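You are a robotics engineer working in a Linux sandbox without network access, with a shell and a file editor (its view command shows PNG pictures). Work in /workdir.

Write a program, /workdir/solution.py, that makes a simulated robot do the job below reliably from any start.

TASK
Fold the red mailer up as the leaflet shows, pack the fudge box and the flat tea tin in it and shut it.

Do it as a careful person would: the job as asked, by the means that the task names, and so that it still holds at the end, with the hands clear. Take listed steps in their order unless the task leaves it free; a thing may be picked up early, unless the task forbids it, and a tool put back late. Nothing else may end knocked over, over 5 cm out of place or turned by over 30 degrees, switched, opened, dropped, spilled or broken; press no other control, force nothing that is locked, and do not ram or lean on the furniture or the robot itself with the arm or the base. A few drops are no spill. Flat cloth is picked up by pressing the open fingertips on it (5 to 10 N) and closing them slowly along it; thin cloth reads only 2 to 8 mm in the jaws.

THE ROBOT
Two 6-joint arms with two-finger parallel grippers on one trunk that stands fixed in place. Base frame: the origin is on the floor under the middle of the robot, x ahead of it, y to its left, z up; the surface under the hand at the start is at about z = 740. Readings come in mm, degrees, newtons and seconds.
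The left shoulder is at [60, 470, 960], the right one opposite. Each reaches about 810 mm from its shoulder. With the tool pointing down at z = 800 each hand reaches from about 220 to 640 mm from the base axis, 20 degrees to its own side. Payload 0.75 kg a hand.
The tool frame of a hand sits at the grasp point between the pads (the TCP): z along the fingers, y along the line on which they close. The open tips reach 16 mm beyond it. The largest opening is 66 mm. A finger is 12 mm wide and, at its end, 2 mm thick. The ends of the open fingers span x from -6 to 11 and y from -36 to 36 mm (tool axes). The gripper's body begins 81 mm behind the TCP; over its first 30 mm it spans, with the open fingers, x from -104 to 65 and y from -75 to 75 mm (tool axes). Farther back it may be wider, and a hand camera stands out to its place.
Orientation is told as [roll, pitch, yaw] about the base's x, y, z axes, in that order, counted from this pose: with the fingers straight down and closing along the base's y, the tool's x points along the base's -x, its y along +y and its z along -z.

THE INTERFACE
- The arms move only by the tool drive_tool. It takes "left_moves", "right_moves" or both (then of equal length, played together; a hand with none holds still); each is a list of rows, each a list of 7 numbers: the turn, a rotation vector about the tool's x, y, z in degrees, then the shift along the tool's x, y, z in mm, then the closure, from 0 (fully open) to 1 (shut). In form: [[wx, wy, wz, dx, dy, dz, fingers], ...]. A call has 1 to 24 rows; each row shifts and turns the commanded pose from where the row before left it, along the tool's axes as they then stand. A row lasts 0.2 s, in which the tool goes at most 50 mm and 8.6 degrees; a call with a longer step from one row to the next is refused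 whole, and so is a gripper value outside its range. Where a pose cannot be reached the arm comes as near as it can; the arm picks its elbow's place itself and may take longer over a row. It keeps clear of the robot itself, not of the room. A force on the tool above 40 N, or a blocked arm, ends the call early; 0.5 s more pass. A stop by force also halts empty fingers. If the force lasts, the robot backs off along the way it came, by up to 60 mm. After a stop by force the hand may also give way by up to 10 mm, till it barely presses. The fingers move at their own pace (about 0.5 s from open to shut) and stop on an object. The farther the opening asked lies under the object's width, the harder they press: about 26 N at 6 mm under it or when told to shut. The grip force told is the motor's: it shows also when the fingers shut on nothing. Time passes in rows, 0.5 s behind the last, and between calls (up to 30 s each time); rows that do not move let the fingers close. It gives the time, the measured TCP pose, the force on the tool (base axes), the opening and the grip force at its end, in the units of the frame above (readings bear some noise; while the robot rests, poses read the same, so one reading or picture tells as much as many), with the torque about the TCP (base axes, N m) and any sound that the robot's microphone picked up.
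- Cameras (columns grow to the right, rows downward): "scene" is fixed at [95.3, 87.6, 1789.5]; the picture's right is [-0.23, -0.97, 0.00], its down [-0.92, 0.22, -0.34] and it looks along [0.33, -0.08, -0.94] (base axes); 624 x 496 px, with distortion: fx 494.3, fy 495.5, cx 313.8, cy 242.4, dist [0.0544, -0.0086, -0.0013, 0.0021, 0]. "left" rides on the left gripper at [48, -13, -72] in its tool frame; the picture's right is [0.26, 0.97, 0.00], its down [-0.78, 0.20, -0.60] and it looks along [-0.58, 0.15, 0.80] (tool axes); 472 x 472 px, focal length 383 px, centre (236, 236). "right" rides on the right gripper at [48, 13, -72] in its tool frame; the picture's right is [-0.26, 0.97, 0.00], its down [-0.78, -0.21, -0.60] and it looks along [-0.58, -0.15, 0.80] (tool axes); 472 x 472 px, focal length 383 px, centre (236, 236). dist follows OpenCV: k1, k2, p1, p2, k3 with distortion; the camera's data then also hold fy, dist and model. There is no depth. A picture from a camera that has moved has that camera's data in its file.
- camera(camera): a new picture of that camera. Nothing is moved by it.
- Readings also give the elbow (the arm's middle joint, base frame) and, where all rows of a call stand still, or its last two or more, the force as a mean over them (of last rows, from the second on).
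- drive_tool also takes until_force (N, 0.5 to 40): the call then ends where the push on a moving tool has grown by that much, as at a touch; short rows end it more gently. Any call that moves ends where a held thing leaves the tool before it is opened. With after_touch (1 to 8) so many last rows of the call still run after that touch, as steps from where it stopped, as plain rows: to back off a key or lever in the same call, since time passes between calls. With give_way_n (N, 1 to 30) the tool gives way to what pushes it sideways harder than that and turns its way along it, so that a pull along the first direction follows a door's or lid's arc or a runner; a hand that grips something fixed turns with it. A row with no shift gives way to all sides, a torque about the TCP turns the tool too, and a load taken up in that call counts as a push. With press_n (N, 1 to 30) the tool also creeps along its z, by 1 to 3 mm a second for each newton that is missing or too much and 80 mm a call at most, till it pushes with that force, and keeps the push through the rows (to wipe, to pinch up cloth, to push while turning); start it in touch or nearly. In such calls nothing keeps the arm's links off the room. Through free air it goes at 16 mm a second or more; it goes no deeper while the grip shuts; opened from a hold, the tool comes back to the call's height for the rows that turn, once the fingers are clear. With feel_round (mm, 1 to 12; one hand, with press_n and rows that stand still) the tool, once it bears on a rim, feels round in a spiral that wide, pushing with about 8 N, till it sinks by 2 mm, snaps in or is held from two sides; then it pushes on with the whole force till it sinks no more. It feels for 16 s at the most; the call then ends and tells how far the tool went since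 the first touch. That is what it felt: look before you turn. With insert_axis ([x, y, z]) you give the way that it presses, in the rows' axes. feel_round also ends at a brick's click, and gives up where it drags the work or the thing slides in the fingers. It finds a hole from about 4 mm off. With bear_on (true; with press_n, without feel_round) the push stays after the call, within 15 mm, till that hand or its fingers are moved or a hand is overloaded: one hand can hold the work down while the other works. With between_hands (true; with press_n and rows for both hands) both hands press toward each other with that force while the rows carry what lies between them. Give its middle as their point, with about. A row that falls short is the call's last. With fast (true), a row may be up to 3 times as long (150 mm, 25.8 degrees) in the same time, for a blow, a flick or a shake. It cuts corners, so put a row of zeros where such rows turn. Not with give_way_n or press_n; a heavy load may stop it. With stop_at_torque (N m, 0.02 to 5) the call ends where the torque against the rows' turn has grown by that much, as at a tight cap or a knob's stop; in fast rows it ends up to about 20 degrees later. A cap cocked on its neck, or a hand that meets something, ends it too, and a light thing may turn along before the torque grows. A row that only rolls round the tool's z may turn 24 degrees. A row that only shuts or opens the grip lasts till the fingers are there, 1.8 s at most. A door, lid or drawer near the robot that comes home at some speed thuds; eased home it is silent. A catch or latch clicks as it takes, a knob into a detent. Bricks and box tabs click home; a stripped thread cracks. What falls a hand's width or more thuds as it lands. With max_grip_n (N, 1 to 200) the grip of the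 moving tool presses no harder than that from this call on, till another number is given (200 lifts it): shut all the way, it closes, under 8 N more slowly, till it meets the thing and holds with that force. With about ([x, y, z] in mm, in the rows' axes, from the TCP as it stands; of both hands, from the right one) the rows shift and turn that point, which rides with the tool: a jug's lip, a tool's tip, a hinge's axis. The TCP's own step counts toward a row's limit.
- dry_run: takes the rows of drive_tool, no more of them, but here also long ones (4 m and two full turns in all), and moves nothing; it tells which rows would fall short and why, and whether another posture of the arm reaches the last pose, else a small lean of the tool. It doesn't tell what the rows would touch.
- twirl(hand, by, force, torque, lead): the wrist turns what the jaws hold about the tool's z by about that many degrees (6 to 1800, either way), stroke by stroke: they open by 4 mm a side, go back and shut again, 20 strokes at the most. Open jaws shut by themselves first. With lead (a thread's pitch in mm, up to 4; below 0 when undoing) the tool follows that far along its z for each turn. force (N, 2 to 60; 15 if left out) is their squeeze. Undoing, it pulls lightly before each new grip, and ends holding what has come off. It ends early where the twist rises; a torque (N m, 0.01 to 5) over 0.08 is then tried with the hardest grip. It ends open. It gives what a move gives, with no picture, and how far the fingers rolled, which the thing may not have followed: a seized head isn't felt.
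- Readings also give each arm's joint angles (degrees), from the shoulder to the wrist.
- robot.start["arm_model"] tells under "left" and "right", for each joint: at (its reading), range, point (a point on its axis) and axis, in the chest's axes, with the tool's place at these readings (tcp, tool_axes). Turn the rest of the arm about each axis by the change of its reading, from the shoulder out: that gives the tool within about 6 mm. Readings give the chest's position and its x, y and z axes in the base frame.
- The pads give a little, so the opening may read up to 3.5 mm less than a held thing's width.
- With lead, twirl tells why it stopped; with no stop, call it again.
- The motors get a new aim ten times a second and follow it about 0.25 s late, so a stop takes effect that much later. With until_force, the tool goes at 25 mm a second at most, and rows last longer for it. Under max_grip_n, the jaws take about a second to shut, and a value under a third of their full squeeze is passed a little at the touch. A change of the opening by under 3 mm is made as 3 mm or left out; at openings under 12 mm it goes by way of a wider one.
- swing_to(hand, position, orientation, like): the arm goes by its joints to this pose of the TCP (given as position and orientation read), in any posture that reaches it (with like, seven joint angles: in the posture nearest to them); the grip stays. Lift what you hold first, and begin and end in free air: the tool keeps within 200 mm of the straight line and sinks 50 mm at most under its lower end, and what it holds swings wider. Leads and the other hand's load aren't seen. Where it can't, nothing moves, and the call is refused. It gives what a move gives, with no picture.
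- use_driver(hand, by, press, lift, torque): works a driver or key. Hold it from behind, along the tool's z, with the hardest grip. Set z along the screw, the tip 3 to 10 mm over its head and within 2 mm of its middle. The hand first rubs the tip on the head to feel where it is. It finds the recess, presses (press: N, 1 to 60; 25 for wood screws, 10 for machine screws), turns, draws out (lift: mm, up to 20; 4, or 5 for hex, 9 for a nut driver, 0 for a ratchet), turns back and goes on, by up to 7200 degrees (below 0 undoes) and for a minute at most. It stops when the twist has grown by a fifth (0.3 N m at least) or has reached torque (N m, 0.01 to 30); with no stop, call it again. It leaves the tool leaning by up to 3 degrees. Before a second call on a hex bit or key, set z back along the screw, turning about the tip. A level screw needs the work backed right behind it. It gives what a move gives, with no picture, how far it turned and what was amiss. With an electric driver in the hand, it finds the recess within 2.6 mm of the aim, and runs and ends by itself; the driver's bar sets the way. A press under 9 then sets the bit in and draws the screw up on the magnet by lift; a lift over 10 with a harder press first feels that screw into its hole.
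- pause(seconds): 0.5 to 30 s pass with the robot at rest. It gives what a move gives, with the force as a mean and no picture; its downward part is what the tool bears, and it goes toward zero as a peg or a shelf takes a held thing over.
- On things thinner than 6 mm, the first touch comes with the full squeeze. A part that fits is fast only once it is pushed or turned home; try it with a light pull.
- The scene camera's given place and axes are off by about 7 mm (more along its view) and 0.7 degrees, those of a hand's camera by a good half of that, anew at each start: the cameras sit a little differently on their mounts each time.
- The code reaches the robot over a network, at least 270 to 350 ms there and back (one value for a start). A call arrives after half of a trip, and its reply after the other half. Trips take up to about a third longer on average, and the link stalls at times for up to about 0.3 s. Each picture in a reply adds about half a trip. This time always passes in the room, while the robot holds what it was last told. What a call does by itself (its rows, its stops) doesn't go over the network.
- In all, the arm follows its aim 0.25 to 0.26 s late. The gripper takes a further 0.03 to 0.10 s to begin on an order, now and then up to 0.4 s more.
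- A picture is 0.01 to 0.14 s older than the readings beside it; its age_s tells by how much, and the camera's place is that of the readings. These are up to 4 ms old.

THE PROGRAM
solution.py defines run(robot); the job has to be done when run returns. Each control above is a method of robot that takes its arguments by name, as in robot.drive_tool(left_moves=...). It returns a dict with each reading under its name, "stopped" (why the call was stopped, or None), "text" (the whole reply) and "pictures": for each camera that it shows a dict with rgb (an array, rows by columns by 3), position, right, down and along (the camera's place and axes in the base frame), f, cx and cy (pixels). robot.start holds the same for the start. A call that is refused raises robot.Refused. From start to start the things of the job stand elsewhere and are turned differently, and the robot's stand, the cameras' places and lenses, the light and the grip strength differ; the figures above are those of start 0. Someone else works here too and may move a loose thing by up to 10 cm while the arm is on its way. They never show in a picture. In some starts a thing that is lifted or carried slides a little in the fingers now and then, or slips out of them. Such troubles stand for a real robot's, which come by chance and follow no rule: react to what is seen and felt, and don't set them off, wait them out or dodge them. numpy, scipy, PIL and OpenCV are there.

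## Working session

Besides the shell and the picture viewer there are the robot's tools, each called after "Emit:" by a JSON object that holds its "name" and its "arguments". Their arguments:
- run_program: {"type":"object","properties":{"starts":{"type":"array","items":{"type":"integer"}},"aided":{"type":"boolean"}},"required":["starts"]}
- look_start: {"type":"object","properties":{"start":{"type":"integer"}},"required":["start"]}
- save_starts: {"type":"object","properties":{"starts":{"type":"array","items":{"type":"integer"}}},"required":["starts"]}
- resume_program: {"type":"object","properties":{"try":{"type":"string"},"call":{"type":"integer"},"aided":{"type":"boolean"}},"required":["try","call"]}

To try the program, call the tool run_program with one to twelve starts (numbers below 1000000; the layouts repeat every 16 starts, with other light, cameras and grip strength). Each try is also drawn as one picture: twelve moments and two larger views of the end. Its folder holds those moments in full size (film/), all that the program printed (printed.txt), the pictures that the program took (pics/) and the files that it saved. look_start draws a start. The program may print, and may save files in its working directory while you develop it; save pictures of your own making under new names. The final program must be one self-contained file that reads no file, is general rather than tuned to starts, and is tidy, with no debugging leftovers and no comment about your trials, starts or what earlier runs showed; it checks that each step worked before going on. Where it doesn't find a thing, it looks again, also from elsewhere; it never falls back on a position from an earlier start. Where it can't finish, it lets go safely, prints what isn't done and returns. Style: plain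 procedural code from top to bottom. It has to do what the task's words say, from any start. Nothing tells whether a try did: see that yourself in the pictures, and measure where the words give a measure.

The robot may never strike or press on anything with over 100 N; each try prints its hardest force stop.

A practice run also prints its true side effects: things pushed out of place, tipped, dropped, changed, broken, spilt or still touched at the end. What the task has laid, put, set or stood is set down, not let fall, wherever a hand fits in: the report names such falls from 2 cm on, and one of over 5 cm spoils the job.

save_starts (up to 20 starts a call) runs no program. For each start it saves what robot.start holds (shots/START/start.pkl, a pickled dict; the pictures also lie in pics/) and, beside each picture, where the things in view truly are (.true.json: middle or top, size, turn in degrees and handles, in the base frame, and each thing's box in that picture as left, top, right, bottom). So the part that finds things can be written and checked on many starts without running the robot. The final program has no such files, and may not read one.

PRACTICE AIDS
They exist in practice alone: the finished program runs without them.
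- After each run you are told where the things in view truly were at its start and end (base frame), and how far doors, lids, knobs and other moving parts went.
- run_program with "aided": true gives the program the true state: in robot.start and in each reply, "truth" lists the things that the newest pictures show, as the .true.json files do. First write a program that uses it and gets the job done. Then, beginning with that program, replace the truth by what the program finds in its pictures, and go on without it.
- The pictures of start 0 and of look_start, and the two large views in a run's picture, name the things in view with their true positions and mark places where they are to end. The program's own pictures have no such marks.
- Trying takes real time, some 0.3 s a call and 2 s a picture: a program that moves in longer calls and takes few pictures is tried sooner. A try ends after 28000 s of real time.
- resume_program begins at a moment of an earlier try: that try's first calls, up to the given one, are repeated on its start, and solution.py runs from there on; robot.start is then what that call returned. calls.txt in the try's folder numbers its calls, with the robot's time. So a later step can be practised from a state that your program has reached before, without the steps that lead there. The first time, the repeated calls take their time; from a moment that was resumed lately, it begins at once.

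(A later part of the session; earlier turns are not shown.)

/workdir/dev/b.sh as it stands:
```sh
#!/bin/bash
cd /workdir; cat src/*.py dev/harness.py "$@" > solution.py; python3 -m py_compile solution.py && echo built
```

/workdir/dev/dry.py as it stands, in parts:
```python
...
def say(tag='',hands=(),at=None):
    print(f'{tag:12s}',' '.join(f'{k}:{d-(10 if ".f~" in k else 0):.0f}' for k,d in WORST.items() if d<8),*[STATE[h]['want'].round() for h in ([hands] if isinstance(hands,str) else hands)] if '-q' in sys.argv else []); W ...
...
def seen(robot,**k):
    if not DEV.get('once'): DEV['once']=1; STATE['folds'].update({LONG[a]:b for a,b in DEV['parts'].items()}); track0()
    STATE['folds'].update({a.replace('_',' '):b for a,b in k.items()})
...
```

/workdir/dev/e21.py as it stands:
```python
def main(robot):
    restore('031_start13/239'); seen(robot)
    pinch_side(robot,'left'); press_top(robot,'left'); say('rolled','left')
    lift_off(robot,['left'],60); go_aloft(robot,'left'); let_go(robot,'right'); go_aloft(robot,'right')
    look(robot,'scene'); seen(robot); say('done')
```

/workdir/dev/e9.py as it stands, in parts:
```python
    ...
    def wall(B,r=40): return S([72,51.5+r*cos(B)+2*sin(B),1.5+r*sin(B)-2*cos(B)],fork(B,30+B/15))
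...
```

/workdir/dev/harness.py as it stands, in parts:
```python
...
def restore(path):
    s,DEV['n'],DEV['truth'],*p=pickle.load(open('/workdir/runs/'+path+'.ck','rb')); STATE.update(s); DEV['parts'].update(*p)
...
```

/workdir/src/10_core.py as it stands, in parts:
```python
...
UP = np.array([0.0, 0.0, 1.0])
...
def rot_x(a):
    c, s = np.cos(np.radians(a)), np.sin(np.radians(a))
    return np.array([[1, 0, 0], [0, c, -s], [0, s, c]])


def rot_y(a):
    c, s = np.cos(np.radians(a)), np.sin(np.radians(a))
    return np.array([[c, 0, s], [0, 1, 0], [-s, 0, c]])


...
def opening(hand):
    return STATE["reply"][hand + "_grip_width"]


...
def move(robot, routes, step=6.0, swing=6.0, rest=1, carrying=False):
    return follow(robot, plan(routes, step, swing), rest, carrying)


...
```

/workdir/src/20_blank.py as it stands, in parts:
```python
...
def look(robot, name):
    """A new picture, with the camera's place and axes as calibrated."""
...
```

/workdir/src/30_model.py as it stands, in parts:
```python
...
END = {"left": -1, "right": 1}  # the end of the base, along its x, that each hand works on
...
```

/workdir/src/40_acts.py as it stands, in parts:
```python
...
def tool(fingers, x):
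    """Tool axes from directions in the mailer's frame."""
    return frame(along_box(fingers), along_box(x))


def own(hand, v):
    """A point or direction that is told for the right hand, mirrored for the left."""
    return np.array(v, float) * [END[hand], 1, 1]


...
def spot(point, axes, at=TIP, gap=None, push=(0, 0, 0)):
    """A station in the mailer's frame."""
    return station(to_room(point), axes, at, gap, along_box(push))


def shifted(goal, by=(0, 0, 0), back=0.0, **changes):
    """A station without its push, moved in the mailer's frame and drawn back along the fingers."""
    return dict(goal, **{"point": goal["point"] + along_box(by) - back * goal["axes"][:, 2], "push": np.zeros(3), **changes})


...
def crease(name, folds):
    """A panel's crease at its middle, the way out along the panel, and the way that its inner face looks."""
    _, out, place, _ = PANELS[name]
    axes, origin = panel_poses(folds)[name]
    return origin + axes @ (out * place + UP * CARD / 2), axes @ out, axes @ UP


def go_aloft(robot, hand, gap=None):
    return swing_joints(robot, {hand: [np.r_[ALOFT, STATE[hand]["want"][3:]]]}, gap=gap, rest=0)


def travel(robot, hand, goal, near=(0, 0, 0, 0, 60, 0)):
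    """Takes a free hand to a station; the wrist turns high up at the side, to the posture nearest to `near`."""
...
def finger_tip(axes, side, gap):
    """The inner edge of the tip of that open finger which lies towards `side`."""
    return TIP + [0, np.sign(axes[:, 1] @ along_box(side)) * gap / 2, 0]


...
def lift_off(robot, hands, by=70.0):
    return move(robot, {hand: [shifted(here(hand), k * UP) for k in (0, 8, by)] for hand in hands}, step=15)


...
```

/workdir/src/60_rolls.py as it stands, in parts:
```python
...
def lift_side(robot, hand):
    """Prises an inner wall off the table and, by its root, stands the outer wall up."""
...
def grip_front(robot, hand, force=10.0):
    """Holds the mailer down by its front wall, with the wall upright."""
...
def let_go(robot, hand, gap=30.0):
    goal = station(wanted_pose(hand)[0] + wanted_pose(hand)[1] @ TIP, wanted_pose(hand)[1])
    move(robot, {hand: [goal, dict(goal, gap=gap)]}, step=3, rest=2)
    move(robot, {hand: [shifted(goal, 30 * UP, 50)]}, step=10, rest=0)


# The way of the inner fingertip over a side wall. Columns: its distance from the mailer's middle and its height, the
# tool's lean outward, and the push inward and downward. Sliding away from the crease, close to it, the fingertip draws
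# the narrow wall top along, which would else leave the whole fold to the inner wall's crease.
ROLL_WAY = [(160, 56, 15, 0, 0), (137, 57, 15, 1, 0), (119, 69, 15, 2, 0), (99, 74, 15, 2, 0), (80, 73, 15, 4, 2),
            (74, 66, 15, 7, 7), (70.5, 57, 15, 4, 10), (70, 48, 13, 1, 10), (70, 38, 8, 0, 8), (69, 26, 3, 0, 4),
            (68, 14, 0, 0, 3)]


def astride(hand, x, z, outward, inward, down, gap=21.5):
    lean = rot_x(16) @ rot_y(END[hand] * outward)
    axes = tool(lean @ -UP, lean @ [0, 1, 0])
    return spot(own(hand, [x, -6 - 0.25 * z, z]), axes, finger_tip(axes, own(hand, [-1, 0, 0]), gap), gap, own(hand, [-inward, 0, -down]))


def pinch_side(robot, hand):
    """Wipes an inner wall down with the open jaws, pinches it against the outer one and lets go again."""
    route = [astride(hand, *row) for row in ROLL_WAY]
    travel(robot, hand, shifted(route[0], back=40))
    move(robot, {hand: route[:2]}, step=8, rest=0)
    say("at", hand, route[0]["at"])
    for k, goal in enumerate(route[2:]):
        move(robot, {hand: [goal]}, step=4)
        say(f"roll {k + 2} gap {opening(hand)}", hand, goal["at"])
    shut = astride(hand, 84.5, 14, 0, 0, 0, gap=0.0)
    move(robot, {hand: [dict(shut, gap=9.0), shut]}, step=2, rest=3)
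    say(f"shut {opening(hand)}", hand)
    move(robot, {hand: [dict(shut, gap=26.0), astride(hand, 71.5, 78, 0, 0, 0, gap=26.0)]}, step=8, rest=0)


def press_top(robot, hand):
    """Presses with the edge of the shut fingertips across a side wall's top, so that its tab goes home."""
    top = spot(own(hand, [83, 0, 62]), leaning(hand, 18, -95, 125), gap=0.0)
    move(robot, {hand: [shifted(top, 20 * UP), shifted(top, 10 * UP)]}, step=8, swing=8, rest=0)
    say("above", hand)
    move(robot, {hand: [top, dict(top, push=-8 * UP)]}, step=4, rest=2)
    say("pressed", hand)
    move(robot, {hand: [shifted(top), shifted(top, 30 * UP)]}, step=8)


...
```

```bash
cd /workdir; python3 - <<'E'
s=open('src/60_rolls.py').read()
a=s.index("ROLL_WAY = "); b=s.index("def press_top")
s=s[:a]+'''ROLL_WAY = [(160, 56, 15, 0, 0), (137, 57, 15, 1, 0), (119, 69, 15, 2, 0), (99, 74, 15, 2, 0), (80, 73, 15, 4, 2),
            (74, 66, 15, 5, 4), (71, 58, 15, 3, 5), (71, 51, 12, 1, 5), (71.5, 44, 6, 0, 6, 19.0), (75, 35, 2, 0, 8, 14.0),
            (80.5, 26, 0, 0, 11, 8.0), (80.5, 15, 0, 0, 14, 8.0)]


def astride(hand, x, z, outward, inward, down, gap=21.5):
    lean = rot_x(16) @ rot_y(END[hand] * outward)
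    axes = tool(lean @ -UP, lean @ [0, 1, 0])
    return spot(own(hand, [x, -6 - 0.25 * z, z]), axes, finger_tip(axes, own(hand, [-1, 0, 0]), gap), gap, own(hand, [-inward, 0, -down]))


def pinch_side(robot, hand):
    """Wipes an inner wall down with the open jaws, pinches it against the outer one and lets go again."""
    route = [astride(hand, *row) for row in ROLL_WAY]
    travel(robot, hand, shifted(route[0], back=40))
    move(robot, {hand: route[:2]}, step=8, rest=0)
    say("at", hand, route[0]["at"])
    for k, goal in enumerate(route[2:]):
        move(robot, {hand: [goal]}, step=4)
        say(f"roll {k + 2} gap {opening(hand)}", hand, goal["at"])
    move(robot, {hand: [astride(hand, 72, 15, 0, 0, 0, 26.0), astride(hand, 72, 78, 0, 0, 0, 26.0)]}, step=8, rest=0)


'''+s[b:]
open('src/60_rolls.py','w').write(s)
E
python3 dev/dry.py dev/e21.py -q | tail -8; dev/b.sh dev/e21.py
```

```text
roll 9 gap 14.0  [  58.   35.   94.  -19.   42. -110.]
roll 10 gap 8.0  [  58.   37.   93.  -20.   43. -109.]
roll 11 gap 8.0 l.rail~left inner:2 [  58.   39.   92.  -20.   42. -108.]
above        l.rail~left inner:2 [  58.   33.   89.  -21.   51. -145.]
pressed       [  58.   34.   90.  -21.   50. -145.]
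rolled        [  58.   31.   88.  -20.   53. -146.]
done         r.f~front:-3
end          
built
```

Emit:
{"name": "resume_program", "arguments": {"try": "031_start13", "call": 239, "aided": true}}

```text
start 13: the program ran to its end; ended at 724 s after 24 calls; force stops 0; side effects: none; picture: runs/036_start13/film.png
truly, at the start (base frame, mm): red mailer middle [330.0, -1.0, 741.0], turned -79.0 degrees; fudge box middle [269.0, 352.0, 748.0], turned 148.0 degrees; red mailer inside top [334.0, 0.0, 743.0], turned -79.0 degrees; flat tea tin middle [351.0, -321.0, 748.0], turned 112.0 degrees; red mailer left back ear middle [387.0, 120.0, 741.0], turned to 0.0 degrees (shut 90.0, open 0.0); red mailer left lid wing middle [468.0, 126.0, 741.0], turned to 0.0 degrees (shut 90.0, open 0.0); red mailer left inner wall middle [295.0, 177.0, 741.0], turned to -0.0 degrees (shut 90.0, open 0.0); red mailer right outer wall middle [353.0, -116.0, 741.0], turned to -0.0 degrees (shut 90.0, open 0.0); red mailer left wall top middle [301.0, 146.0, 741.0], turned to -0.0 degrees (shut 90.0, open 0.0); red mailer right wall top middle [360.0, -148.0, 741.0], turned to -0.0 degrees (shut 90.0, open 0.0); red mailer right front ear middle [274.0, -122.0, 741.0], turned to -0.0 degrees (shut 90.0, open 0.0); red mailer right inner wall middle [366.0, -179.0, 741.0], turned to -0.0 degrees (shut 90.0, open 0.0); red mailer left outer wall middle [308.0, 114.0, 741.0], turned to -0.0 degrees (shut 90.0, open 0.0); red mailer right back ear middle [429.0, -91.0, 741.0], turned to 0.0 degrees (shut 90.0, open 0.0); red mailer front wall middle [252.0, -17.0, 741.0], turned to 0.0 degrees (shut 90.0, open 0.0); red mailer back wall middle [410.0, 15.0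, 741.0], turned to -0.0 degrees (shut 90.0, open 0.0)
truly, at the end (base frame, mm): red mailer middle [376.0, -8.0, 741.0], turned -90.0 degrees; fudge box middle [269.0, 352.0, 748.0], turned 148.0 degrees; red mailer inside top [380.0, -8.0, 743.0], turned -90.0 degrees; flat tea tin middle [351.0, -321.0, 748.0], turned 112.0 degrees; red mailer right lid wing middle [429.0, -106.0, 850.0], turned to 0.9 degrees (shut 90.0, open 0.0); red mailer tuck flap middle [431.0, -8.0, 925.0], turned to 0.0 degrees (shut 90.0, open 0.0); red mailer right wall top middle [376.0, -94.0, 799.0], turned to 93.8 degrees (shut 90.0, open 0.0); red mailer lid middle [429.0, -8.0, 849.0], turned to 0.3 degrees (shut 90.0, open 0.0); red mailer left lid wing middle [429.0, 90.0, 850.0], turned to 0.1 degrees (shut 90.0, open 0.0); red mailer right outer wall middle [376.0, -97.0, 771.0], turned to 89.5 degrees (shut 90.0, open 0.0); red mailer right inner wall middle [376.0, -90.0, 771.0], turned to 85.5 degrees (shut 90.0, open 0.0); red mailer left wall top middle [376.0, 118.0, 789.0], turned to 35.4 degrees (shut 90.0, open 0.0); red mailer left inner wall middle [376.0, 94.0, 806.0], turned to 67.2 degrees (shut 90.0, open 0.0); red mailer back wall middle [428.0, -8.0, 771.0], turned to 88.9 degrees (shut 90.0, open 0.0); red mailer left outer wall middle [376.0, 99.0, 764.0], turned to 49.1 degrees (shut 90.0, open 0.0); red mailer front wall middle [324.0, -8.0, 770.0], turned to 89.6 degrees (shut 90.0, open 0.0)
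truly, parts that move: red mailer left back ear turns from 90 (shut) to 0 (open) degrees: 0 at the start, 0 to 0 on the way, 0 at the end; red mailer left lid wing turns from 90 (shut) to 0 (open) degrees: 0 at the start, 0 to 0.1 on the way, 0.1 at the end; red mailer left inner wall turns from 90 (shut) to 0 (open) degrees: -0 at the start, -0 to 116.9 on the way, 67.2 at the end; red mailer right outer wall turns from 90 (shut) to 0 (open) degrees: -0 at the start, -0 to 89.5 on the way, 89.5 at the end; red mailer left wall top turns from 90 (shut) to 0 (open) degrees: -0 at the start, -0 to 65.8 on the way, 35.4 at the end; red mailer right wall top turns from 90 (shut) to 0 (open) degrees: -0 at the start, -0 to 94.1 on the way, 93.8 at the end; red mailer right front ear turns from 90 (shut) to 0 (open) degrees: -0 at the start, -0 to -0 on the way, -0 at the end; red mailer right inner wall turns from 90 (shut) to 0 (open) degrees: -0 at the start, -0 to 85.5 on the way, 85.5 at the end
[243] at l:[-137.9  -21.7   55.8] e[-0.9 -1.4 -1.2] F[-3. -2.  1.] | B=89 F=90 Lin=39 Lout=49 Ltop=5 Rin=85 Rtop=94 box 377 -9 742 yaw -91 tilt 0
[244] roll 2 gap 22.0 l:[-117.2  -23.9   70.7] e[ 1.8 -0.6  1.7] F[-1. -0. -3.] | B=89 F=90 Lin=38 Lout=64 Ltop=5 Rin=85 Rtop=94 box 377 -9 742 yaw -91 tilt 0
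[245] roll 3 gap 21.8 l:[-98.3 -25.2  73.7] e[ 0.7 -0.7 -0.3] F[-3. -1.  1.] | B=89 F=90 Lin=39 Lout=79 Ltop=5 Rin=85 Rtop=94 box 377 -9 742 yaw -91 tilt 0
[246] roll 4 gap 21.5 l:[-77.9 -25.   71.5] e[ 2.1 -0.7 -1.5] F[-7. -1.  3.] | B=89 F=90 Lin=58 Lout=90 Ltop=14 Rin=85 Rtop=94 box 377 -9 742 yaw -91 tilt 0
[247] roll 5 gap 21.8 l:[-71.2 -24.5  65.9] e[ 2.8 -2.  -0.1] F[-5. -2.  6.] | B=89 F=90 Lin=71 Lout=90 Ltop=28 Rin=85 Rtop=94 box 377 -9 741 yaw -91 tilt 0
[248] roll 6 gap 21.5 l:[-68.2 -23.4  54.7] e[ 2.8 -2.9 -3.3] F[-4. -4.  5.] | B=89 F=90 Lin=78 Lout=90 Ltop=52 Rin=85 Rtop=94 box 377 -9 741 yaw -91 tilt 0
[249] roll 7 gap 21.2 l:[-71.5 -22.7  45.7] e[-0.5 -4.  -5.3] F[-2. -1.  3.] | B=89 F=90 Lin=85 Lout=87 Ltop=65 Rin=85 Rtop=94 box 377 -9 741 yaw -91 tilt 0
[250] roll 8 gap 19.5 l:[-74.2 -21.6  35.3] e[-2.7 -4.6 -8.7] F[-1. -1.  3.] | B=89 F=90 Lin=100 Lout=89 Ltop=66 Rin=85 Rtop=94 box 377 -9 741 yaw -91 tilt 0
[251] roll 9 gap 14.5 l:[-79.8 -20.   24.3] e[ -4.8  -5.2 -10.7] F[0. 0. 5.] | B=89 F=90 Lin=114 Lout=90 Ltop=64 Rin=85 Rtop=94 box 377 -9 742 yaw -91 tilt 0
[252] roll 10 gap 9.0 l:[-81.6 -16.8  18.2] e[-1.1 -4.3 -7.8] F[2. 2. 9.] | B=89 F=90 Lin=116 Lout=90 Ltop=63 Rin=85 Rtop=94 box 376 -9 742 yaw -90 tilt 1
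[253] roll 11 gap 9.2 l:[-81.6 -12.4  10.8] e[-1.1 -2.6 -4.2] F[ 1.  1. 16.] | B=89 F=89 Lin=117 Lout=90 Ltop=63 Rin=85 Rtop=94 box 376 -9 742 yaw -90 tilt 0
[255] above l:[-84.9  -0.5  72.2] e[-1.9 -0.5  0.2] F[1. 1. 1.] | B=89 F=89 Lin=71 Lout=51 Ltop=36 Rin=85 Rtop=94 box 376 -8 742 yaw -90 tilt 0
[256] pressed l:[-85.5  -0.4  61.1] e[-2.5 -0.4 -0.9] F[ 1.  0. 14.] | B=89 F=89 Lin=82 Lout=46 Ltop=41 Rin=85 Rtop=94 box 376 -8 741 yaw -90 tilt 0
[257] rolled l:[-83.4   0.5  88.5] e[-0.4  0.5 -3.5] F[ 0. -1. -3.] | B=89 F=90 Lin=67 Lout=49 Ltop=35 Rin=86 Rtop=94 box 376 -8 741 yaw -90 tilt 0
[263] done | B=89 F=90 Lin=67 Lout=49 Ltop=35 Rin=86 Rout=90 Rtop=94 box 376 -8 741 yaw -90 tilt 0
```

```bash
cd /workdir; python3 - <<'E'
s=open('src/60_rolls.py').read()
a=s.index("# The way of the inner fingertip"); b=s.index("def pinch_side")
s=s[:a]+'''# The way of the inner fingertip over a side wall. Columns: its distance from the mailer's middle and its height, the
# tool's lean outward and to the front, the push inward and downward, and the opening. Bearing close to the crease, the
# fingertip draws the narrow wall top along, which would else leave the whole fold to the inner wall's crease.
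ROLL_WAY = [(160, 52, 15, 8, 0, 0, 17.5), (136, 53, 15, 8, 1, 0, 17.5), (113.5, 66, 20, 5, 1, 0, 17.5),
            (97, 70.5, 24, 2, 1, 0, 17.5), (84, 71, 27, 1, 3, 1, 17.5), (77.5, 66.5, 27, 1, 4, 5, 17.5),
            (74.5, 60, 27, 1, 3, 7, 17.5), (74.5, 53, 27, 1, 1, 8, 17.5), (74.5, 46, 20, 4, 0, 8, 17.5),
            (76, 37, 8, 10, 0, 8, 13.5), (80.5, 26, 0, 16, 0, 10, 8.0), (80.5, 15, 0, 16, 0, 12, 8.0)]


def astride(hand, x, z, outward, frontward, inward, down, gap):
    lean = rot_x(frontward) @ rot_y(END[hand] * outward)
    axes = tool(lean @ -UP, lean @ [0, 1, 0])
    return spot(own(hand, [x, max(-6 - 0.35 * z, -24), z]), axes, finger_tip(axes, own(hand, [-1, 0, 0]), gap), gap,
                own(hand, [-inward, 0, -down]))


'''+s[b:]
s=s.replace("astride(hand, 72, 15, 0, 0, 0, 26.0), astride(hand, 72, 78, 0, 0, 0, 26.0)","astride(hand, 72, z, 0, 16, 0, 0, 26.0) for z in (15, 78)")
open('src/60_rolls.py','w').write(s)
E
python3 dev/dry.py dev/e21.py -q ; dev/b.sh dev/e21.py
```

```text
at           l.f~left inner:-9 [  47.   23.  113.   10.   28. -143.]
roll 2 gap 17.5 l.f~left inner:-6 [  46.   23.  110.   21.   30. -152.]
roll 3 gap 17.5 l.f~left inner:-9 [  45.   25.  108.   30.   32. -159.]
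roll 4 gap 17.5 l.f~left inner:-9 [  45.   26.  107.   36.   32. -164.]
roll 5 gap 17.5 l.f~left inner:-4 [  46.   27.  106.   36.   32. -164.]
roll 6 gap 17.5 l.f~left inner:-6 [  46.   28.  105.   37.   31. -164.]
roll 7 gap 17.5 l.f~left inner:-10 [  46.   29.  106.   38.   30. -165.]
roll 8 gap 17.5 l.f~left inner:-7 [  49.   30.  103.   20.   31. -148.]
roll 9 gap 13.5  [  55.   33.   97.   -5.   38. -123.]
roll 10 gap 8.0  [  59.   37.   93.  -20.   43. -108.]
roll 11 gap 8.0 l.rail~left inner:2 [  58.   38.   92.  -20.   42. -108.]
above        l.rail~left inner:2 [  58.   33.   89.  -21.   51. -145.]
pressed       [  58.   34.   90.  -21.   50. -145.]
rolled        [  58.   31.   88.  -20.   53. -146.]
done         r.f~front:-3
end          
built
```

Emit:
{"name": "resume_program", "arguments": {"try": "031_start13", "call": 239, "aided": true}}

```text
start 13: the program ran to its end; ended at 722 s after 24 calls; force stops 1, the hardest at 41 N; side effects: none; picture: runs/037_start13/film.png
truly, at the start (base frame, mm): red mailer middle [330.0, -1.0, 741.0], turned -79.0 degrees; fudge box middle [269.0, 352.0, 748.0], turned 148.0 degrees; red mailer inside top [334.0, 0.0, 743.0], turned -79.0 degrees; flat tea tin middle [351.0, -321.0, 748.0], turned 112.0 degrees; red mailer left back ear middle [387.0, 120.0, 741.0], turned to 0.0 degrees (shut 90.0, open 0.0); red mailer left lid wing middle [468.0, 126.0, 741.0], turned to 0.0 degrees (shut 90.0, open 0.0); red mailer left inner wall middle [295.0, 177.0, 741.0], turned to -0.0 degrees (shut 90.0, open 0.0); red mailer right outer wall middle [353.0, -116.0, 741.0], turned to -0.0 degrees (shut 90.0, open 0.0); red mailer left wall top middle [301.0, 146.0, 741.0], turned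 to -0.0 degrees (shut 90.0, open 0.0); red mailer right wall top middle [360.0, -148.0, 741.0], turned to -0.0 degrees (shut 90.0, open 0.0); red mailer right front ear middle [274.0, -122.0, 741.0], turned to -0.0 degrees (shut 90.0, open 0.0); red mailer right inner wall middle [366.0, -179.0, 741.0], turned to -0.0 degrees (shut 90.0, open 0.0); red mailer left outer wall middle [308.0, 114.0, 741.0], turned to -0.0 degrees (shut 90.0, open 0.0); red mailer right back ear middle [429.0, -91.0, 741.0], turned to 0.0 degrees (shut 90.0, open 0.0); red mailer front wall middle [252.0, -17.0, 741.0], turned to 0.0 degrees (shut 90.0, open 0.0); red mailer back wall middle [410.0, 15.0, 741.0], turned to -0.0 degrees (shut 90.0, open 0.0)
truly, at the end (base frame, mm): red mailer middle [379.0, -10.0, 741.0], turned -91.0 degrees; fudge box middle [269.0, 352.0, 748.0], turned 148.0 degrees; red mailer inside top [383.0, -10.0, 743.0], turned -91.0 degrees; flat tea tin middle [351.0, -321.0, 748.0], turned 112.0 degrees; red mailer right lid wing middle [431.0, -109.0, 850.0], turned to 0.9 degrees (shut 90.0, open 0.0); red mailer tuck flap middle [434.0, -11.0, 925.0], turned to 0.0 degrees (shut 90.0, open 0.0); red mailer right wall top middle [378.0, -95.0, 799.0], turned to 94.0 degrees (shut 90.0, open 0.0); red mailer lid middle [433.0, -11.0, 849.0], turned to 0.3 degrees (shut 90.0, open 0.0); red mailer left lid wing middle [434.0, 87.0, 850.0], turned to 0.1 degrees (shut 90.0, open 0.0); red mailer right outer wall middle [378.0, -98.0, 771.0], turned to 89.5 degrees (shut 90.0, open 0.0); red mailer right inner wall middle [378.0, -91.0, 771.0], turned to 85.3 degrees (shut 90.0, open 0.0); red mailer left wall top middle [381.0, 115.0, 790.0], turned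 to 50.5 degrees (shut 90.0, open 0.0); red mailer left inner wall middle [381.0, 91.0, 809.0], turned to 43.6 degrees (shut 90.0, open 0.0); red mailer back wall middle [431.0, -11.0, 771.0], turned to 88.9 degrees (shut 90.0, open 0.0); red mailer left outer wall middle [381.0, 97.0, 764.0], turned to 50.6 degrees (shut 90.0, open 0.0); red mailer front wall middle [328.0, -9.0, 770.0], turned to 89.7 degrees (shut 90.0, open 0.0)
truly, parts that move: red mailer left back ear turns from 90 (shut) to 0 (open) degrees: 0 at the start, 0 to 0 on the way, 0 at the end; red mailer left lid wing turns from 90 (shut) to 0 (open) degrees: 0 at the start, 0 to 0.1 on the way, 0.1 at the end; red mailer left inner wall turns from 90 (shut) to 0 (open) degrees: -0 at the start, -0 to 77.9 on the way, 43.6 at the end; red mailer right outer wall turns from 90 (shut) to 0 (open) degrees: -0 at the start, -0 to 89.5 on the way, 89.5 at the end; red mailer left wall top turns from 90 (shut) to 0 (open) degrees: -0 at the start, -0 to 90.9 on the way, 50.5 at the end; red mailer right wall top turns from 90 (shut) to 0 (open) degrees: -0 at the start, -0 to 94.1 on the way, 94 at the end; red mailer right front ear turns from 90 (shut) to 0 (open) degrees: -0 at the start, -0 to -0 on the way, -0 at the end; red mailer right inner wall turns from 90 (shut) to 0 (open) degrees: -0 at the start, -0 to 85.3 on the way, 85.3 at the end
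[243] at l:[-137.1  -25.2   51.1] e[-1.1 -1.2 -1.9] F[-2. -2.  1.] | B=89 F=90 Lin=38 Lout=50 Ltop=5 Rin=85 Rtop=94 box 377 -9 742 yaw -91 tilt 0
[244] roll 2 gap 17.0 l:[-113.8  -24.1   65. ] e[-0.3 -0.1 -1. ] F[-4. -2.  1.] | B=89 F=90 Lin=37 Lout=68 Ltop=5 Rin=85 Rtop=94 box 377 -9 742 yaw -91 tilt 0
[245] roll 3 gap 16.8 l:[-96.9 -24.8  69.2] e[ 0.1 -0.8 -1.3] F[-3. -2.  1.] | B=89 F=90 Lin=37 Lout=82 Ltop=5 Rin=85 Rtop=94 box 377 -9 742 yaw -91 tilt 0
[246] roll 4 gap 16.2 l:[-82.6 -23.1  69.4] e[ 1.4  0.9 -1.6] F[-6. -2.  3.] | B=89 F=90 Lin=48 Lout=90 Ltop=13 Rin=85 Rtop=94 box 377 -9 741 yaw -91 tilt 0
[247] roll 5 gap 17.0 l:[-77.9 -22.6  65.9] e[-0.4  1.4 -0.6] F[-6. -0.  8.] | B=89 F=90 Lin=57 Lout=90 Ltop=37 Rin=85 Rtop=94 box 377 -10 741 yaw -91 tilt 0
[248] roll 6 gap 17.8 l:[-75.1 -24.3  56.1] e[-0.6 -0.3 -3.9] F[-1.  2.  7.] | B=89 F=90 Lin=58 Lout=88 Ltop=73 Rin=85 Rtop=94 box 377 -10 742 yaw -91 tilt 0
[249] roll 7 gap 18.5 l:[-75.6 -26.8  47.7] e[-1.1 -2.8 -5.3] F[5. 3. 8.] | B=89 F=90 Lin=73 Lout=88 Ltop=82 Rin=85 Rtop=94 box 377 -9 742 yaw -91 tilt 0
[250] roll 8 gap 18.5 l:[-74.9 -27.4  39.3] e[-0.4 -5.3 -6.7] F[ 2. -0.  6.] | B=89 F=90 Lin=72 Lout=89 Ltop=91 Rin=85 Rtop=94 box 377 -9 741 yaw -91 tilt 0
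[251] roll 9 gap 16.5 l:[-74.7 -26.3  34.5] e[ 1.3 -7.4 -2.5] F[-3. -7. 13.] | B=89 F=90 Lin=72 Lout=89 Ltop=91 Rin=85 Rtop=94 box 377 -9 741 yaw -91 tilt 0
[252] roll 10 gap 16.8 l:[-76.  -24.5  32.6] e[ 4.5 -9.4  6.6] F[ -8. -12.  25.] | B=89 F=90 Lin=77 Lout=90 Ltop=86 Rin=85 Rtop=94 box 377 -10 741 yaw -91 tilt 0
   !! 253 stopped in row 4 (left hand): the force on the tool passed its limit at 41 N (the readings are from after the stop); the commanded pose is now the mea
[253] roll 11 gap 17.0 l:[-74.2 -18.3  32.5] e[ 0.  -0.3  0.1] F[ 1. -1.  8.] | B=89 F=90 Lin=78 Lout=90 Ltop=86 Rin=85 Rtop=94 box 381 -13 741 yaw -93 tilt 0
[255] above l:[-85.4  -1.1  70.6] e[-2.4 -1.1 -1.4] F[1. 1. 1.] | B=89 F=90 Lin=49 Lout=49 Ltop=59 Rin=85 Rtop=94 box 379 -10 742 yaw -91 tilt 0
[256] pressed l:[-84.7  -0.3  61. ] e[-1.7 -0.3 -1. ] F[ 1. -0. 15.] | B=89 F=90 Lin=55 Lout=46 Ltop=66 Rin=85 Rtop=94 box 379 -10 742 yaw -91 tilt 0
[257] rolled l:[-83.7   0.9  86.6] e[-0.7  0.9 -5.4] F[ 0.  1. -1.] | B=89 F=90 Lin=44 Lout=51 Ltop=50 Rin=85 Rtop=94 box 379 -10 742 yaw -91 tilt 0
[263] done | B=89 F=90 Lin=44 Lout=51 Ltop=50 Rin=85 Rout=90 Rtop=94 box 379 -10 741 yaw -91 tilt 0
```

```bash
cd /workdir; python3 - <<'E'
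s=open('src/60_rolls.py').read()
a=s.index("ROLL_WAY = "); b=s.index("def astride")
s=s[:a]+'''ROLL_WAY = [(160, 52, 15, 8, 0, 0, 17.5), (136, 53, 15, 8, 1, 0, 17.5), (113.5, 66, 20, 5, 1, 0, 17.5),
            (97, 70.5, 24, 2, 1, 0, 17.5), (84, 71, 27, 1, 3, 1, 17.5), (77.5, 66.5, 27, 1, 4, 5, 17.5),
            (74.5, 60, 27, 1, 3, 6, 17.5), (74.5, 54, 27, 1, 1, 6, 17.5), (74.5, 47, 20, 4, 0, 6, 17.5),
            (69, 33, 8, 10, 0, 2, 23.0), (65, 16, 0, 16, 0, 0, 25.0), (80, 13, 0, 16, 0, 0, 9.0), (84.5, 13, 0, 16, 0, 0, 0.0)]


'''+s[b:]
open('src/60_rolls.py','w').write(s)
E
python3 dev/dry.py dev/e21.py -q | tail -9; dev/b.sh dev/e21.py
```

```text
roll 9 gap 23.0  [  55.   34.   96.   -5.   38. -123.]
roll 10 gap 25.0 l.rail~left inner:3 [  59.   39.   91.  -20.   43. -108.]
roll 11 gap 9.0 l.rail~left inner:0 [  58.   39.   92.  -20.   42. -108.]
roll 12 gap 2.0 l.f~left front ear:-2 l.rail~left inner:0 [  58.   39.   92.  -20.   42. -108.]
above        l.rail~left inner:2 [  58.   33.   89.  -21.   51. -145.]
pressed       [  58.   34.   90.  -21.   50. -145.]
rolled        [  58.   31.   88.  -20.   53. -146.]
done         r.f~front:-3
end          
built
```

Emit:
{"name": "resume_program", "arguments": {"try": "031_start13", "call": 239, "aided": true}}

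```text
start 13: the program ran to its end; ended at 728 s after 27 calls; force stops 0; side effects: none; picture: runs/038_start13/film.png
truly, at the start (base frame, mm): red mailer middle [330.0, -1.0, 741.0], turned -79.0 degrees; fudge box middle [269.0, 352.0, 748.0], turned 148.0 degrees; red mailer inside top [334.0, 0.0, 743.0], turned -79.0 degrees; flat tea tin middle [351.0, -321.0, 748.0], turned 112.0 degrees; red mailer left back ear middle [387.0, 120.0, 741.0], turned to 0.0 degrees (shut 90.0, open 0.0); red mailer left lid wing middle [468.0, 126.0, 741.0], turned to 0.0 degrees (shut 90.0, open 0.0); red mailer left inner wall middle [295.0, 177.0, 741.0], turned to -0.0 degrees (shut 90.0, open 0.0); red mailer right outer wall middle [353.0, -116.0, 741.0], turned to -0.0 degrees (shut 90.0, open 0.0); red mailer left wall top middle [301.0, 146.0, 741.0], turned to -0.0 degrees (shut 90.0, open 0.0); red mailer right wall top middle [360.0, -148.0, 741.0], turned to -0.0 degrees (shut 90.0, open 0.0); red mailer right front ear middle [274.0, -122.0, 741.0], turned to -0.0 degrees (shut 90.0, open 0.0); red mailer right inner wall middle [366.0, -179.0, 741.0], turned to -0.0 degrees (shut 90.0, open 0.0); red mailer left outer wall middle [308.0, 114.0, 741.0], turned to -0.0 degrees (shut 90.0, open 0.0); red mailer right back ear middle [429.0, -91.0, 741.0], turned to 0.0 degrees (shut 90.0, open 0.0); red mailer front wall middle [252.0, -17.0, 741.0], turned to 0.0 degrees (shut 90.0, open 0.0); red mailer back wall middle [410.0, 15.0, 741.0], turned to -0.0 degrees (shut 90.0, open 0.0)
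truly, at the end (base frame, mm): red mailer middle [376.0, -11.0, 741.0], turned -90.0 degrees; fudge box middle [269.0, 352.0, 748.0], turned 148.0 degrees; red mailer inside top [380.0, -11.0, 743.0], turned -90.0 degrees; flat tea tin middle [351.0, -321.0, 748.0], turned 112.0 degrees; red mailer right lid wing middle [427.0, -110.0, 850.0], turned to 0.9 degrees (shut 90.0, open 0.0); red mailer tuck flap middle [428.0, -12.0, 925.0], turned to 0.0 degrees (shut 90.0, open 0.0); red mailer right wall top middle [375.0, -96.0, 799.0], turned to 94.0 degrees (shut 90.0, open 0.0); red mailer lid middle [428.0, -12.0, 849.0], turned to 0.2 degrees (shut 90.0, open 0.0); red mailer left lid wing middle [429.0, 86.0, 850.0], turned to 0.1 degrees (shut 90.0, open 0.0); red mailer right outer wall middle [375.0, -100.0, 771.0], turned to 89.5 degrees (shut 90.0, open 0.0); red mailer right inner wall middle [375.0, -93.0, 771.0], turned to 85.3 degrees (shut 90.0, open 0.0); red mailer back wall middle [427.0, -12.0, 771.0], turned to 89.4 degrees (shut 90.0, open 0.0); red mailer left wall top middle [376.0, 74.0, 800.0], turned to 80.0 degrees (shut 90.0, open 0.0); red mailer left outer wall middle [376.0, 77.0, 771.0], turned to 89.6 degrees (shut 90.0, open 0.0); red mailer left inner wall middle [376.0, 70.0, 772.0], turned to 99.1 degrees (shut 90.0, open 0.0); red mailer front wall middle [324.0, -11.0, 770.0], turned to 89.9 degrees (shut 90.0, open 0.0)
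truly, parts that move: red mailer left back ear turns from 90 (shut) to 0 (open) degrees: 0 at the start, 0 to 0 on the way, 0 at the end; red mailer left lid wing turns from 90 (shut) to 0 (open) degrees: 0 at the start, 0 to 0.1 on the way, 0.1 at the end; red mailer left inner wall turns from 90 (shut) to 0 (open) degrees: -0 at the start, -0 to 101.6 on the way, 99.1 at the end; red mailer right outer wall turns from 90 (shut) to 0 (open) degrees: -0 at the start, -0 to 89.5 on the way, 89.5 at the end; red mailer left wall top turns from 90 (shut) to 0 (open) degrees: -0 at the start, -0 to 96.6 on the way, 80 at the end; red mailer right wall top turns from 90 (shut) to 0 (open) degrees: -0 at the start, -0 to 94.1 on the way, 94 at the end; red mailer right front ear turns from 90 (shut) to 0 (open) degrees: -0 at the start, -0 to -0 on the way, -0 at the end; red mailer right inner wall turns from 90 (shut) to 0 (open) degrees: -0 at the start, -0 to 85.3 on the way, 85.3 at the end
13.1  -24.4   65.1] e[ 0.4 -0.4 -0.9] F[-3. -2.  1.] | B=89 F=90 Lin=37 Lout=69 Ltop=5 Rin=85 Rtop=94 box 377 -9 742 yaw -91 tilt 0
[245] roll 3 gap 16.8 l:[-96.6 -24.8  69.1] e[ 0.4 -0.8 -1.4] F[-3. -2.  1.] | B=89 F=90 Lin=37 Lout=83 Ltop=5 Rin=85 Rtop=94 box 377 -9 742 yaw -91 tilt 0
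[246] roll 4 gap 16.0 l:[-84.1 -23.9  68.5] e[-0.1  0.1 -2.5] F[-7. -4.  3.] | B=89 F=90 Lin=45 Lout=90 Ltop=14 Rin=85 Rtop=94 box 377 -10 741 yaw -91 tilt 0
[247] roll 5 gap 16.8 l:[-78.4 -23.6  65.5] e[-0.9  0.4 -1. ] F[-6. -1.  8.] | B=89 F=90 Lin=49 Lout=90 Ltop=44 Rin=85 Rtop=94 box 377 -10 741 yaw -91 tilt 0
[248] roll 6 gap 17.5 l:[-73.2 -24.8  56.8] e[ 1.3 -0.8 -3.2] F[-1. -0.  7.] | B=89 F=90 Lin=56 Lout=90 Ltop=72 Rin=85 Rtop=94 box 377 -10 741 yaw -91 tilt 0
[249] roll 7 gap 18.0 l:[-75.  -26.5  49.6] e[-0.5 -2.5 -4.4] F[3. 1. 6.] | B=89 F=90 Lin=65 Lout=88 Ltop=85 Rin=85 Rtop=94 box 377 -10 742 yaw -91 tilt 0
[250] roll 8 gap 18.5 l:[-75.2 -26.9  41.5] e[-0.7 -4.5 -5.5] F[2. 1. 6.] | B=89 F=90 Lin=70 Lout=89 Ltop=92 Rin=85 Rtop=94 box 377 -10 741 yaw -91 tilt 0
[251] roll 9 gap 21.5 l:[-69.6 -21.4  30.7] e[-0.6 -3.9 -2.3] F[-2. -3.  2.] | B=89 F=90 Lin=67 Lout=89 Ltop=95 Rin=85 Rtop=94 box 377 -10 741 yaw -91 tilt 0
[252] roll 10 gap 25.2 l:[-64.5 -13.2  17.3] e[ 0.5 -1.6  1.3] F[-4. -2.  3.] | B=89 F=90 Lin=64 Lout=90 Ltop=97 Rin=85 Rtop=94 box 377 -10 741 yaw -91 tilt 0
   !! 253 stopped in row 4 (left hand): the held thing left the tool; the commanded pose is now the measured one
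   !! 254 stopped in row 1 (left hand): the held thing left the tool; the commanded pose is now the measured one
   ## 254 {'heard': 'click'}
[255] roll 11 gap 8.5 l:[-78.8 -10.4  17.2] e[1.2 0.1 4.2] F[-5. -4.  9.] | B=89 F=90 Lin=100 Lout=90 Ltop=80 Rin=85 Rtop=94 box 378 -11 741 yaw -91 tilt 0
[256] roll 12 gap 8.5 l:[-83.1 -10.2  17.1] e[1.4 0.3 4.1] F[-5. -5.  9.] | B=89 F=90 Lin=100 Lout=90 Ltop=80 Rin=85 Rtop=94 box 378 -11 741 yaw -92 tilt 0
[258] above l:[-85.5  -0.2  69.1] e[-2.5 -0.2 -2.9] F[0. 0. 1.] | B=89 F=90 Lin=99 Lout=90 Ltop=80 Rin=85 Rtop=94 box 377 -11 742 yaw -91 tilt 0
[259] pressed l:[-84.4  -0.   61. ] e[-1.4 -0.  -1. ] F[ 1. -1. 21.] | B=89 F=90 Lin=99 Lout=90 Ltop=80 Rin=85 Rtop=94 box 377 -12 741 yaw -91 tilt 0
[260] rolled l:[-85.3  -0.7  89.4] e[-2.3 -0.7 -2.6] F[-0. -0. -2.] | B=89 F=90 Lin=99 Lout=90 Ltop=80 Rin=85 Rtop=94 box 377 -12 741 yaw -91 tilt 0
[266] done | B=89 F=90 Lin=99 Lout=90 Ltop=80 Rin=85 Rout=90 Rtop=94 box 376 -11 741 yaw -90 tilt 0
```

```bash
cd /workdir; sed -i 's/top = spot(own(hand, \[83, 0, 62\]), leaning(hand, 18, -95, 125), gap=0.0)/top = spot(own(hand, [81, -6, 62]), leaning(hand, 18, -95, 55), gap=0.0)/' src/60_rolls.py
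cat > dev/e22.py <<'E'
def main(robot):
    restore('027_start13/184'); seen(robot)
    pinch_side(robot,'right'); press_top(robot,'right'); say('rolled','right')
    lift_off(robot,['right'],30); go_aloft(robot,'right')
    let_go(robot,'left'); go_aloft(robot,'left'); look(robot,'scene'); seen(robot)
    grip_front(robot,'right'); say('front','right')
    lift_side(robot,'left'); seen(robot)
    pinch_side(robot,'left'); press_top(robot,'left'); say('rolled','left')
    lift_off(robot,['left'],60); go_aloft(robot,'left'); let_go(robot,'right'); go_aloft(robot,'right')
    look(robot,'scene'); seen(robot); say('done')
E
python3 dev/dry.py dev/e22.py -q | grep -v "^roll"; dev/b.sh dev/e22.py
```

```text
at           r.f~right inner:-8 [  45.   22.  115.   11.   27. -145.]
above        r.rail~right inner:5 [ 58.  32.  92. -21.  50. -74.]
pressed       [ 58.  33.  92. -22.  48. -74.]
front        r.d405~right inner:3 [ 51.  31. 102.  30.  31. 117.]
edge          [  43.   29.  113.   11.   33. -146.]
top           [  49.   27.   99.    7.   48. -135.]
prised        [  49.   26.   98.    7.   50. -135.]
lifted       l.f~left inner:-8 [ 39.  28. 116. -85. -34.  -0.]
out          l.f~left inner:-11 [ 22.  18. 130. -94. -43.  -6.]
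at           l.f~left inner:-7 [  47.   23.  113.   10.   28. -142.]
above        l.rail~left inner:3 [ 59.  34.  89. -21.  52. -74.]
pressed       [ 59.  35.  89. -21.  50. -73.]
done         r.d405~right inner:3
end          
built
```

Emit:
{"name": "resume_program", "arguments": {"try": "027_start13", "call": 184, "aided": true}}

```text
start 13: the program ran to its end; ended at 712 s after 68 calls; force stops 0; side effects: none; picture: runs/039_start13/film.png
truly, at the start (base frame, mm): red mailer middle [330.0, -1.0, 741.0], turned -79.0 degrees; fudge box middle [269.0, 352.0, 748.0], turned 148.0 degrees; red mailer inside top [334.0, 0.0, 743.0], turned -79.0 degrees; flat tea tin middle [351.0, -321.0, 748.0], turned 112.0 degrees; red mailer left back ear middle [387.0, 120.0, 741.0], turned to 0.0 degrees (shut 90.0, open 0.0); red mailer left lid wing middle [468.0, 126.0, 741.0], turned to 0.0 degrees (shut 90.0, open 0.0); red mailer left inner wall middle [295.0, 177.0, 741.0], turned to -0.0 degrees (shut 90.0, open 0.0); red mailer right outer wall middle [353.0, -116.0, 741.0], turned to -0.0 degrees (shut 90.0, open 0.0); red mailer left wall top middle [301.0, 146.0, 741.0], turned to -0.0 degrees (shut 90.0, open 0.0); red mailer right wall top middle [360.0, -148.0, 741.0], turned to -0.0 degrees (shut 90.0, open 0.0); red mailer right front ear middle [274.0, -122.0, 741.0], turned to -0.0 degrees (shut 90.0, open 0.0); red mailer right inner wall middle [366.0, -179.0, 741.0], turned to -0.0 degrees (shut 90.0, open 0.0); red mailer left outer wall middle [308.0, 114.0, 741.0], turned to -0.0 degrees (shut 90.0, open 0.0); red mailer right back ear middle [429.0, -91.0, 741.0], turned to 0.0 degrees (shut 90.0, open 0.0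); red mailer front wall middle [252.0, -17.0, 741.0], turned to 0.0 degrees (shut 90.0, open 0.0); red mailer back wall middle [410.0, 15.0, 741.0], turned to -0.0 degrees (shut 90.0, open 0.0)
truly, at the end (base frame, mm): red mailer middle [395.0, -6.0, 741.0], turned -87.0 degrees; fudge box middle [269.0, 352.0, 748.0], turned 148.0 degrees; red mailer inside top [399.0, -6.0, 743.0], turned -87.0 degrees; flat tea tin middle [351.0, -321.0, 748.0], turned 112.0 degrees; red mailer right lid wing middle [462.0, -100.0, 849.0], turned to 0.9 degrees (shut 90.0, open 0.0); red mailer tuck flap middle [463.0, -2.0, 924.0], turned to 0.0 degrees (shut 90.0, open 0.0); red mailer right wall top middle [402.0, -129.0, 790.0], turned to 51.5 degrees (shut 90.0, open 0.0); red mailer right inner wall middle [400.0, -101.0, 800.0], turned to 64.3 degrees (shut 90.0, open 0.0); red mailer lid middle [456.0, -2.0, 849.0], turned to 0.2 degrees (shut 90.0, open 0.0); red mailer left lid wing middle [451.0, 96.0, 849.0], turned to 0.1 degrees (shut 90.0, open 0.0); red mailer right back ear middle [432.0, -91.0, 771.0], turned to 84.8 degrees (shut 90.0, open 0.0); red mailer right outer wall middle [401.0, -112.0, 764.0], turned to 51.4 degrees (shut 90.0, open 0.0); red mailer left wall top middle [388.0, 118.0, 790.0], turned to 53.6 degrees (shut 90.0, open 0.0); red mailer left inner wall middle [389.0, 89.0, 799.0], turned to 63.9 degrees (shut 90.0, open 0.0); red mailer left outer wall middle [389.0, 101.0, 764.0], turned to 51.0 degrees (shut 90.0, open 0.0); red mailer back wall middle [449.0, -3.0, 771.0], turned to 84.6 degrees (shut 90.0, open 0.0)
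truly, parts that move: red mailer left back ear turns from 90 (shut) to 0 (open) degrees: 0 at the start, -8.6 to 168.2 on the way, 88.2 at the end; red mailer left lid wing turns from 90 (shut) to 0 (open) degrees: 0 at the start, 0 to 0.2 on the way, 0.1 at the end; red mailer left inner wall turns from 90 (shut) to 0 (open) degrees: -0 at the start, -0 to 110.2 on the way, 63.9 at the end; red mailer right outer wall turns from 90 (shut) to 0 (open) degrees: -0 at the start, -0 to 90.6 on the way, 51.4 at the end; red mailer left wall top turns from 90 (shut) to 0 (open) degrees: -0 at the start, -0 to 95.1 on the way, 53.6 at the end; red mailer right wall top turns from 90 (shut) to 0 (open) degrees: -0 at the start, -0 to 90.7 on the way, 51.5 at the end; red mailer right front ear turns from 90 (shut) to 0 (open) degrees: -0 at the start, -19.4 to 166.7 on the way, 86.3 at the end; red mailer right inner wall turns from 90 (shut) to 0 (open) degrees: -0 at the start, -0 to 108.8 on the way, 64.3 at the end
6.8 l:[-97.4 -24.4  69.3] e[-0.4 -0.4 -1.2] F[-2. -2.  0.] | F=89 Lbe=88 Lfe=88 Lin=6 Lout=78 Ltop=34 Rbe=88 Rfe=89 Rin=76 Rout=83 Rtop=54 box 381 -6 742 yaw -90 tilt 0
[234] roll 4 gap 17.0 l:[-84.4 -24.1  70.1] e[-0.4 -0.1 -0.9] F[-3. -2.  2.] | F=90 Lbe=89 Lfe=89 Lin=6 Lout=89 Ltop=34 Rbe=88 Rfe=89 Rin=76 Rout=83 Rtop=54 box 381 -6 741 yaw -90 tilt 0
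[235] roll 5 gap 17.0 l:[-77.4 -24.2  64.8] e[ 0.1 -0.2 -1.7] F[-5. -2.  5.] | F=90 Lbe=90 Lfe=90 Lin=8 Lout=90 Ltop=65 Rbe=88 Rfe=89 Rin=76 Rout=83 Rtop=54 box 381 -6 741 yaw -90 tilt 0
[236] roll 6 gap 17.2 l:[-74.8 -24.1  59.1] e[-0.3 -0.1 -0.9] F[-5. -1. 10.] | F=90 Lbe=90 Lfe=90 Lin=12 Lout=90 Ltop=91 Rbe=88 Rfe=89 Rin=76 Rout=83 Rtop=54 box 381 -6 741 yaw -90 tilt 0
[237] roll 7 gap 17.8 l:[-73.5 -24.   57. ] e[ 1. -0.  3.] F[-2.  1. 15.] | F=89 Lbe=90 Lfe=90 Lin=19 Lout=90 Ltop=93 Rbe=88 Rfe=89 Rin=76 Rout=83 Rtop=54 box 381 -6 741 yaw -90 tilt 0
[238] roll 8 gap 18.2 l:[-74.9 -25.4  43.6] e[-0.4 -2.9 -3.4] F[2. 1. 6.] | F=89 Lbe=89 Lfe=90 Lin=65 Lout=90 Ltop=95 Rbe=88 Rfe=89 Rin=75 Rout=83 Rtop=54 box 381 -6 741 yaw -90 tilt 0
[239] roll 9 gap 21.5 l:[-68.3 -20.8  32.2] e[ 0.7 -3.3 -0.8] F[-1. -3.  3.] | F=89 Lbe=89 Lfe=89 Lin=63 Lout=89 Ltop=95 Rbe=88 Rfe=89 Rin=75 Rout=82 Rtop=54 box 381 -6 741 yaw -90 tilt 0
[240] roll 10 gap 25.5 l:[-64.7 -12.6  18.1] e[ 0.3 -1.   2.1] F[-5. -2.  3.] | B=85 F=89 Lbe=90 Lfe=89 Lin=65 Lout=89 Ltop=95 Rbe=88 Rfe=89 Rin=75 Rout=82 Rtop=54 box 381 -6 741 yaw -90 tilt 0
[241] roll 11 gap 15.0 l:[-77.  -12.4  18.2] e[ 3.  -1.8  5.2] F[ 1. -1.  3.] | B=85 F=89 Lbe=90 Lfe=90 Lin=99 Lout=90 Ltop=73 Rbe=88 Rfe=89 Rin=75 Rout=82 Rtop=54 box 381 -6 741 yaw -90 tilt 0
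[242] roll 12 gap 8.8 l:[-84.3 -10.7  18.3] e[ 0.2 -0.2  5.3] F[2. 1. 0.] | F=89 Lbe=90 Lfe=90 Lin=110 Lout=90 Ltop=70 Rbe=88 Rfe=89 Rin=75 Rout=82 Rtop=54 box 382 -7 742 yaw -91 tilt 0
[244] above l:[-82.9  -7.1  72.4] e[-1.9 -1.1  0.4] F[0. 0. 1.] | F=89 Lbe=86 Lfe=86 Lin=62 Lout=52 Ltop=54 Rbe=88 Rfe=89 Rin=75 Rout=82 Rtop=54 box 382 -7 742 yaw -90 tilt 0
[245] pressed l:[-83.5  -7.   62.5] e[-2.5 -1.   0.5] F[ 2.  0. 16.] | F=89 Lbe=88 Lfe=86 Lin=66 Lout=51 Ltop=54 Rbe=88 Rfe=89 Rin=75 Rout=82 Rtop=54 box 382 -7 741 yaw -90 tilt 0
[246] rolled l:[-82.   -7.   90.6] e[-1.  -1.  -1.4] F[-1. -0. -2.] | F=89 Lbe=88 Lfe=86 Lin=64 Lout=52 Ltop=54 Rbe=88 Rfe=89 Rin=75 Rout=82 Rtop=54 box 382 -7 741 yaw -90 tilt 0
[252] done | Lin=64 Lout=51 Ltop=54 Rbe=85 Rfe=86 Rin=64 Rout=51 Rtop=52 box 395 -6 741 yaw -87 tilt 0
```

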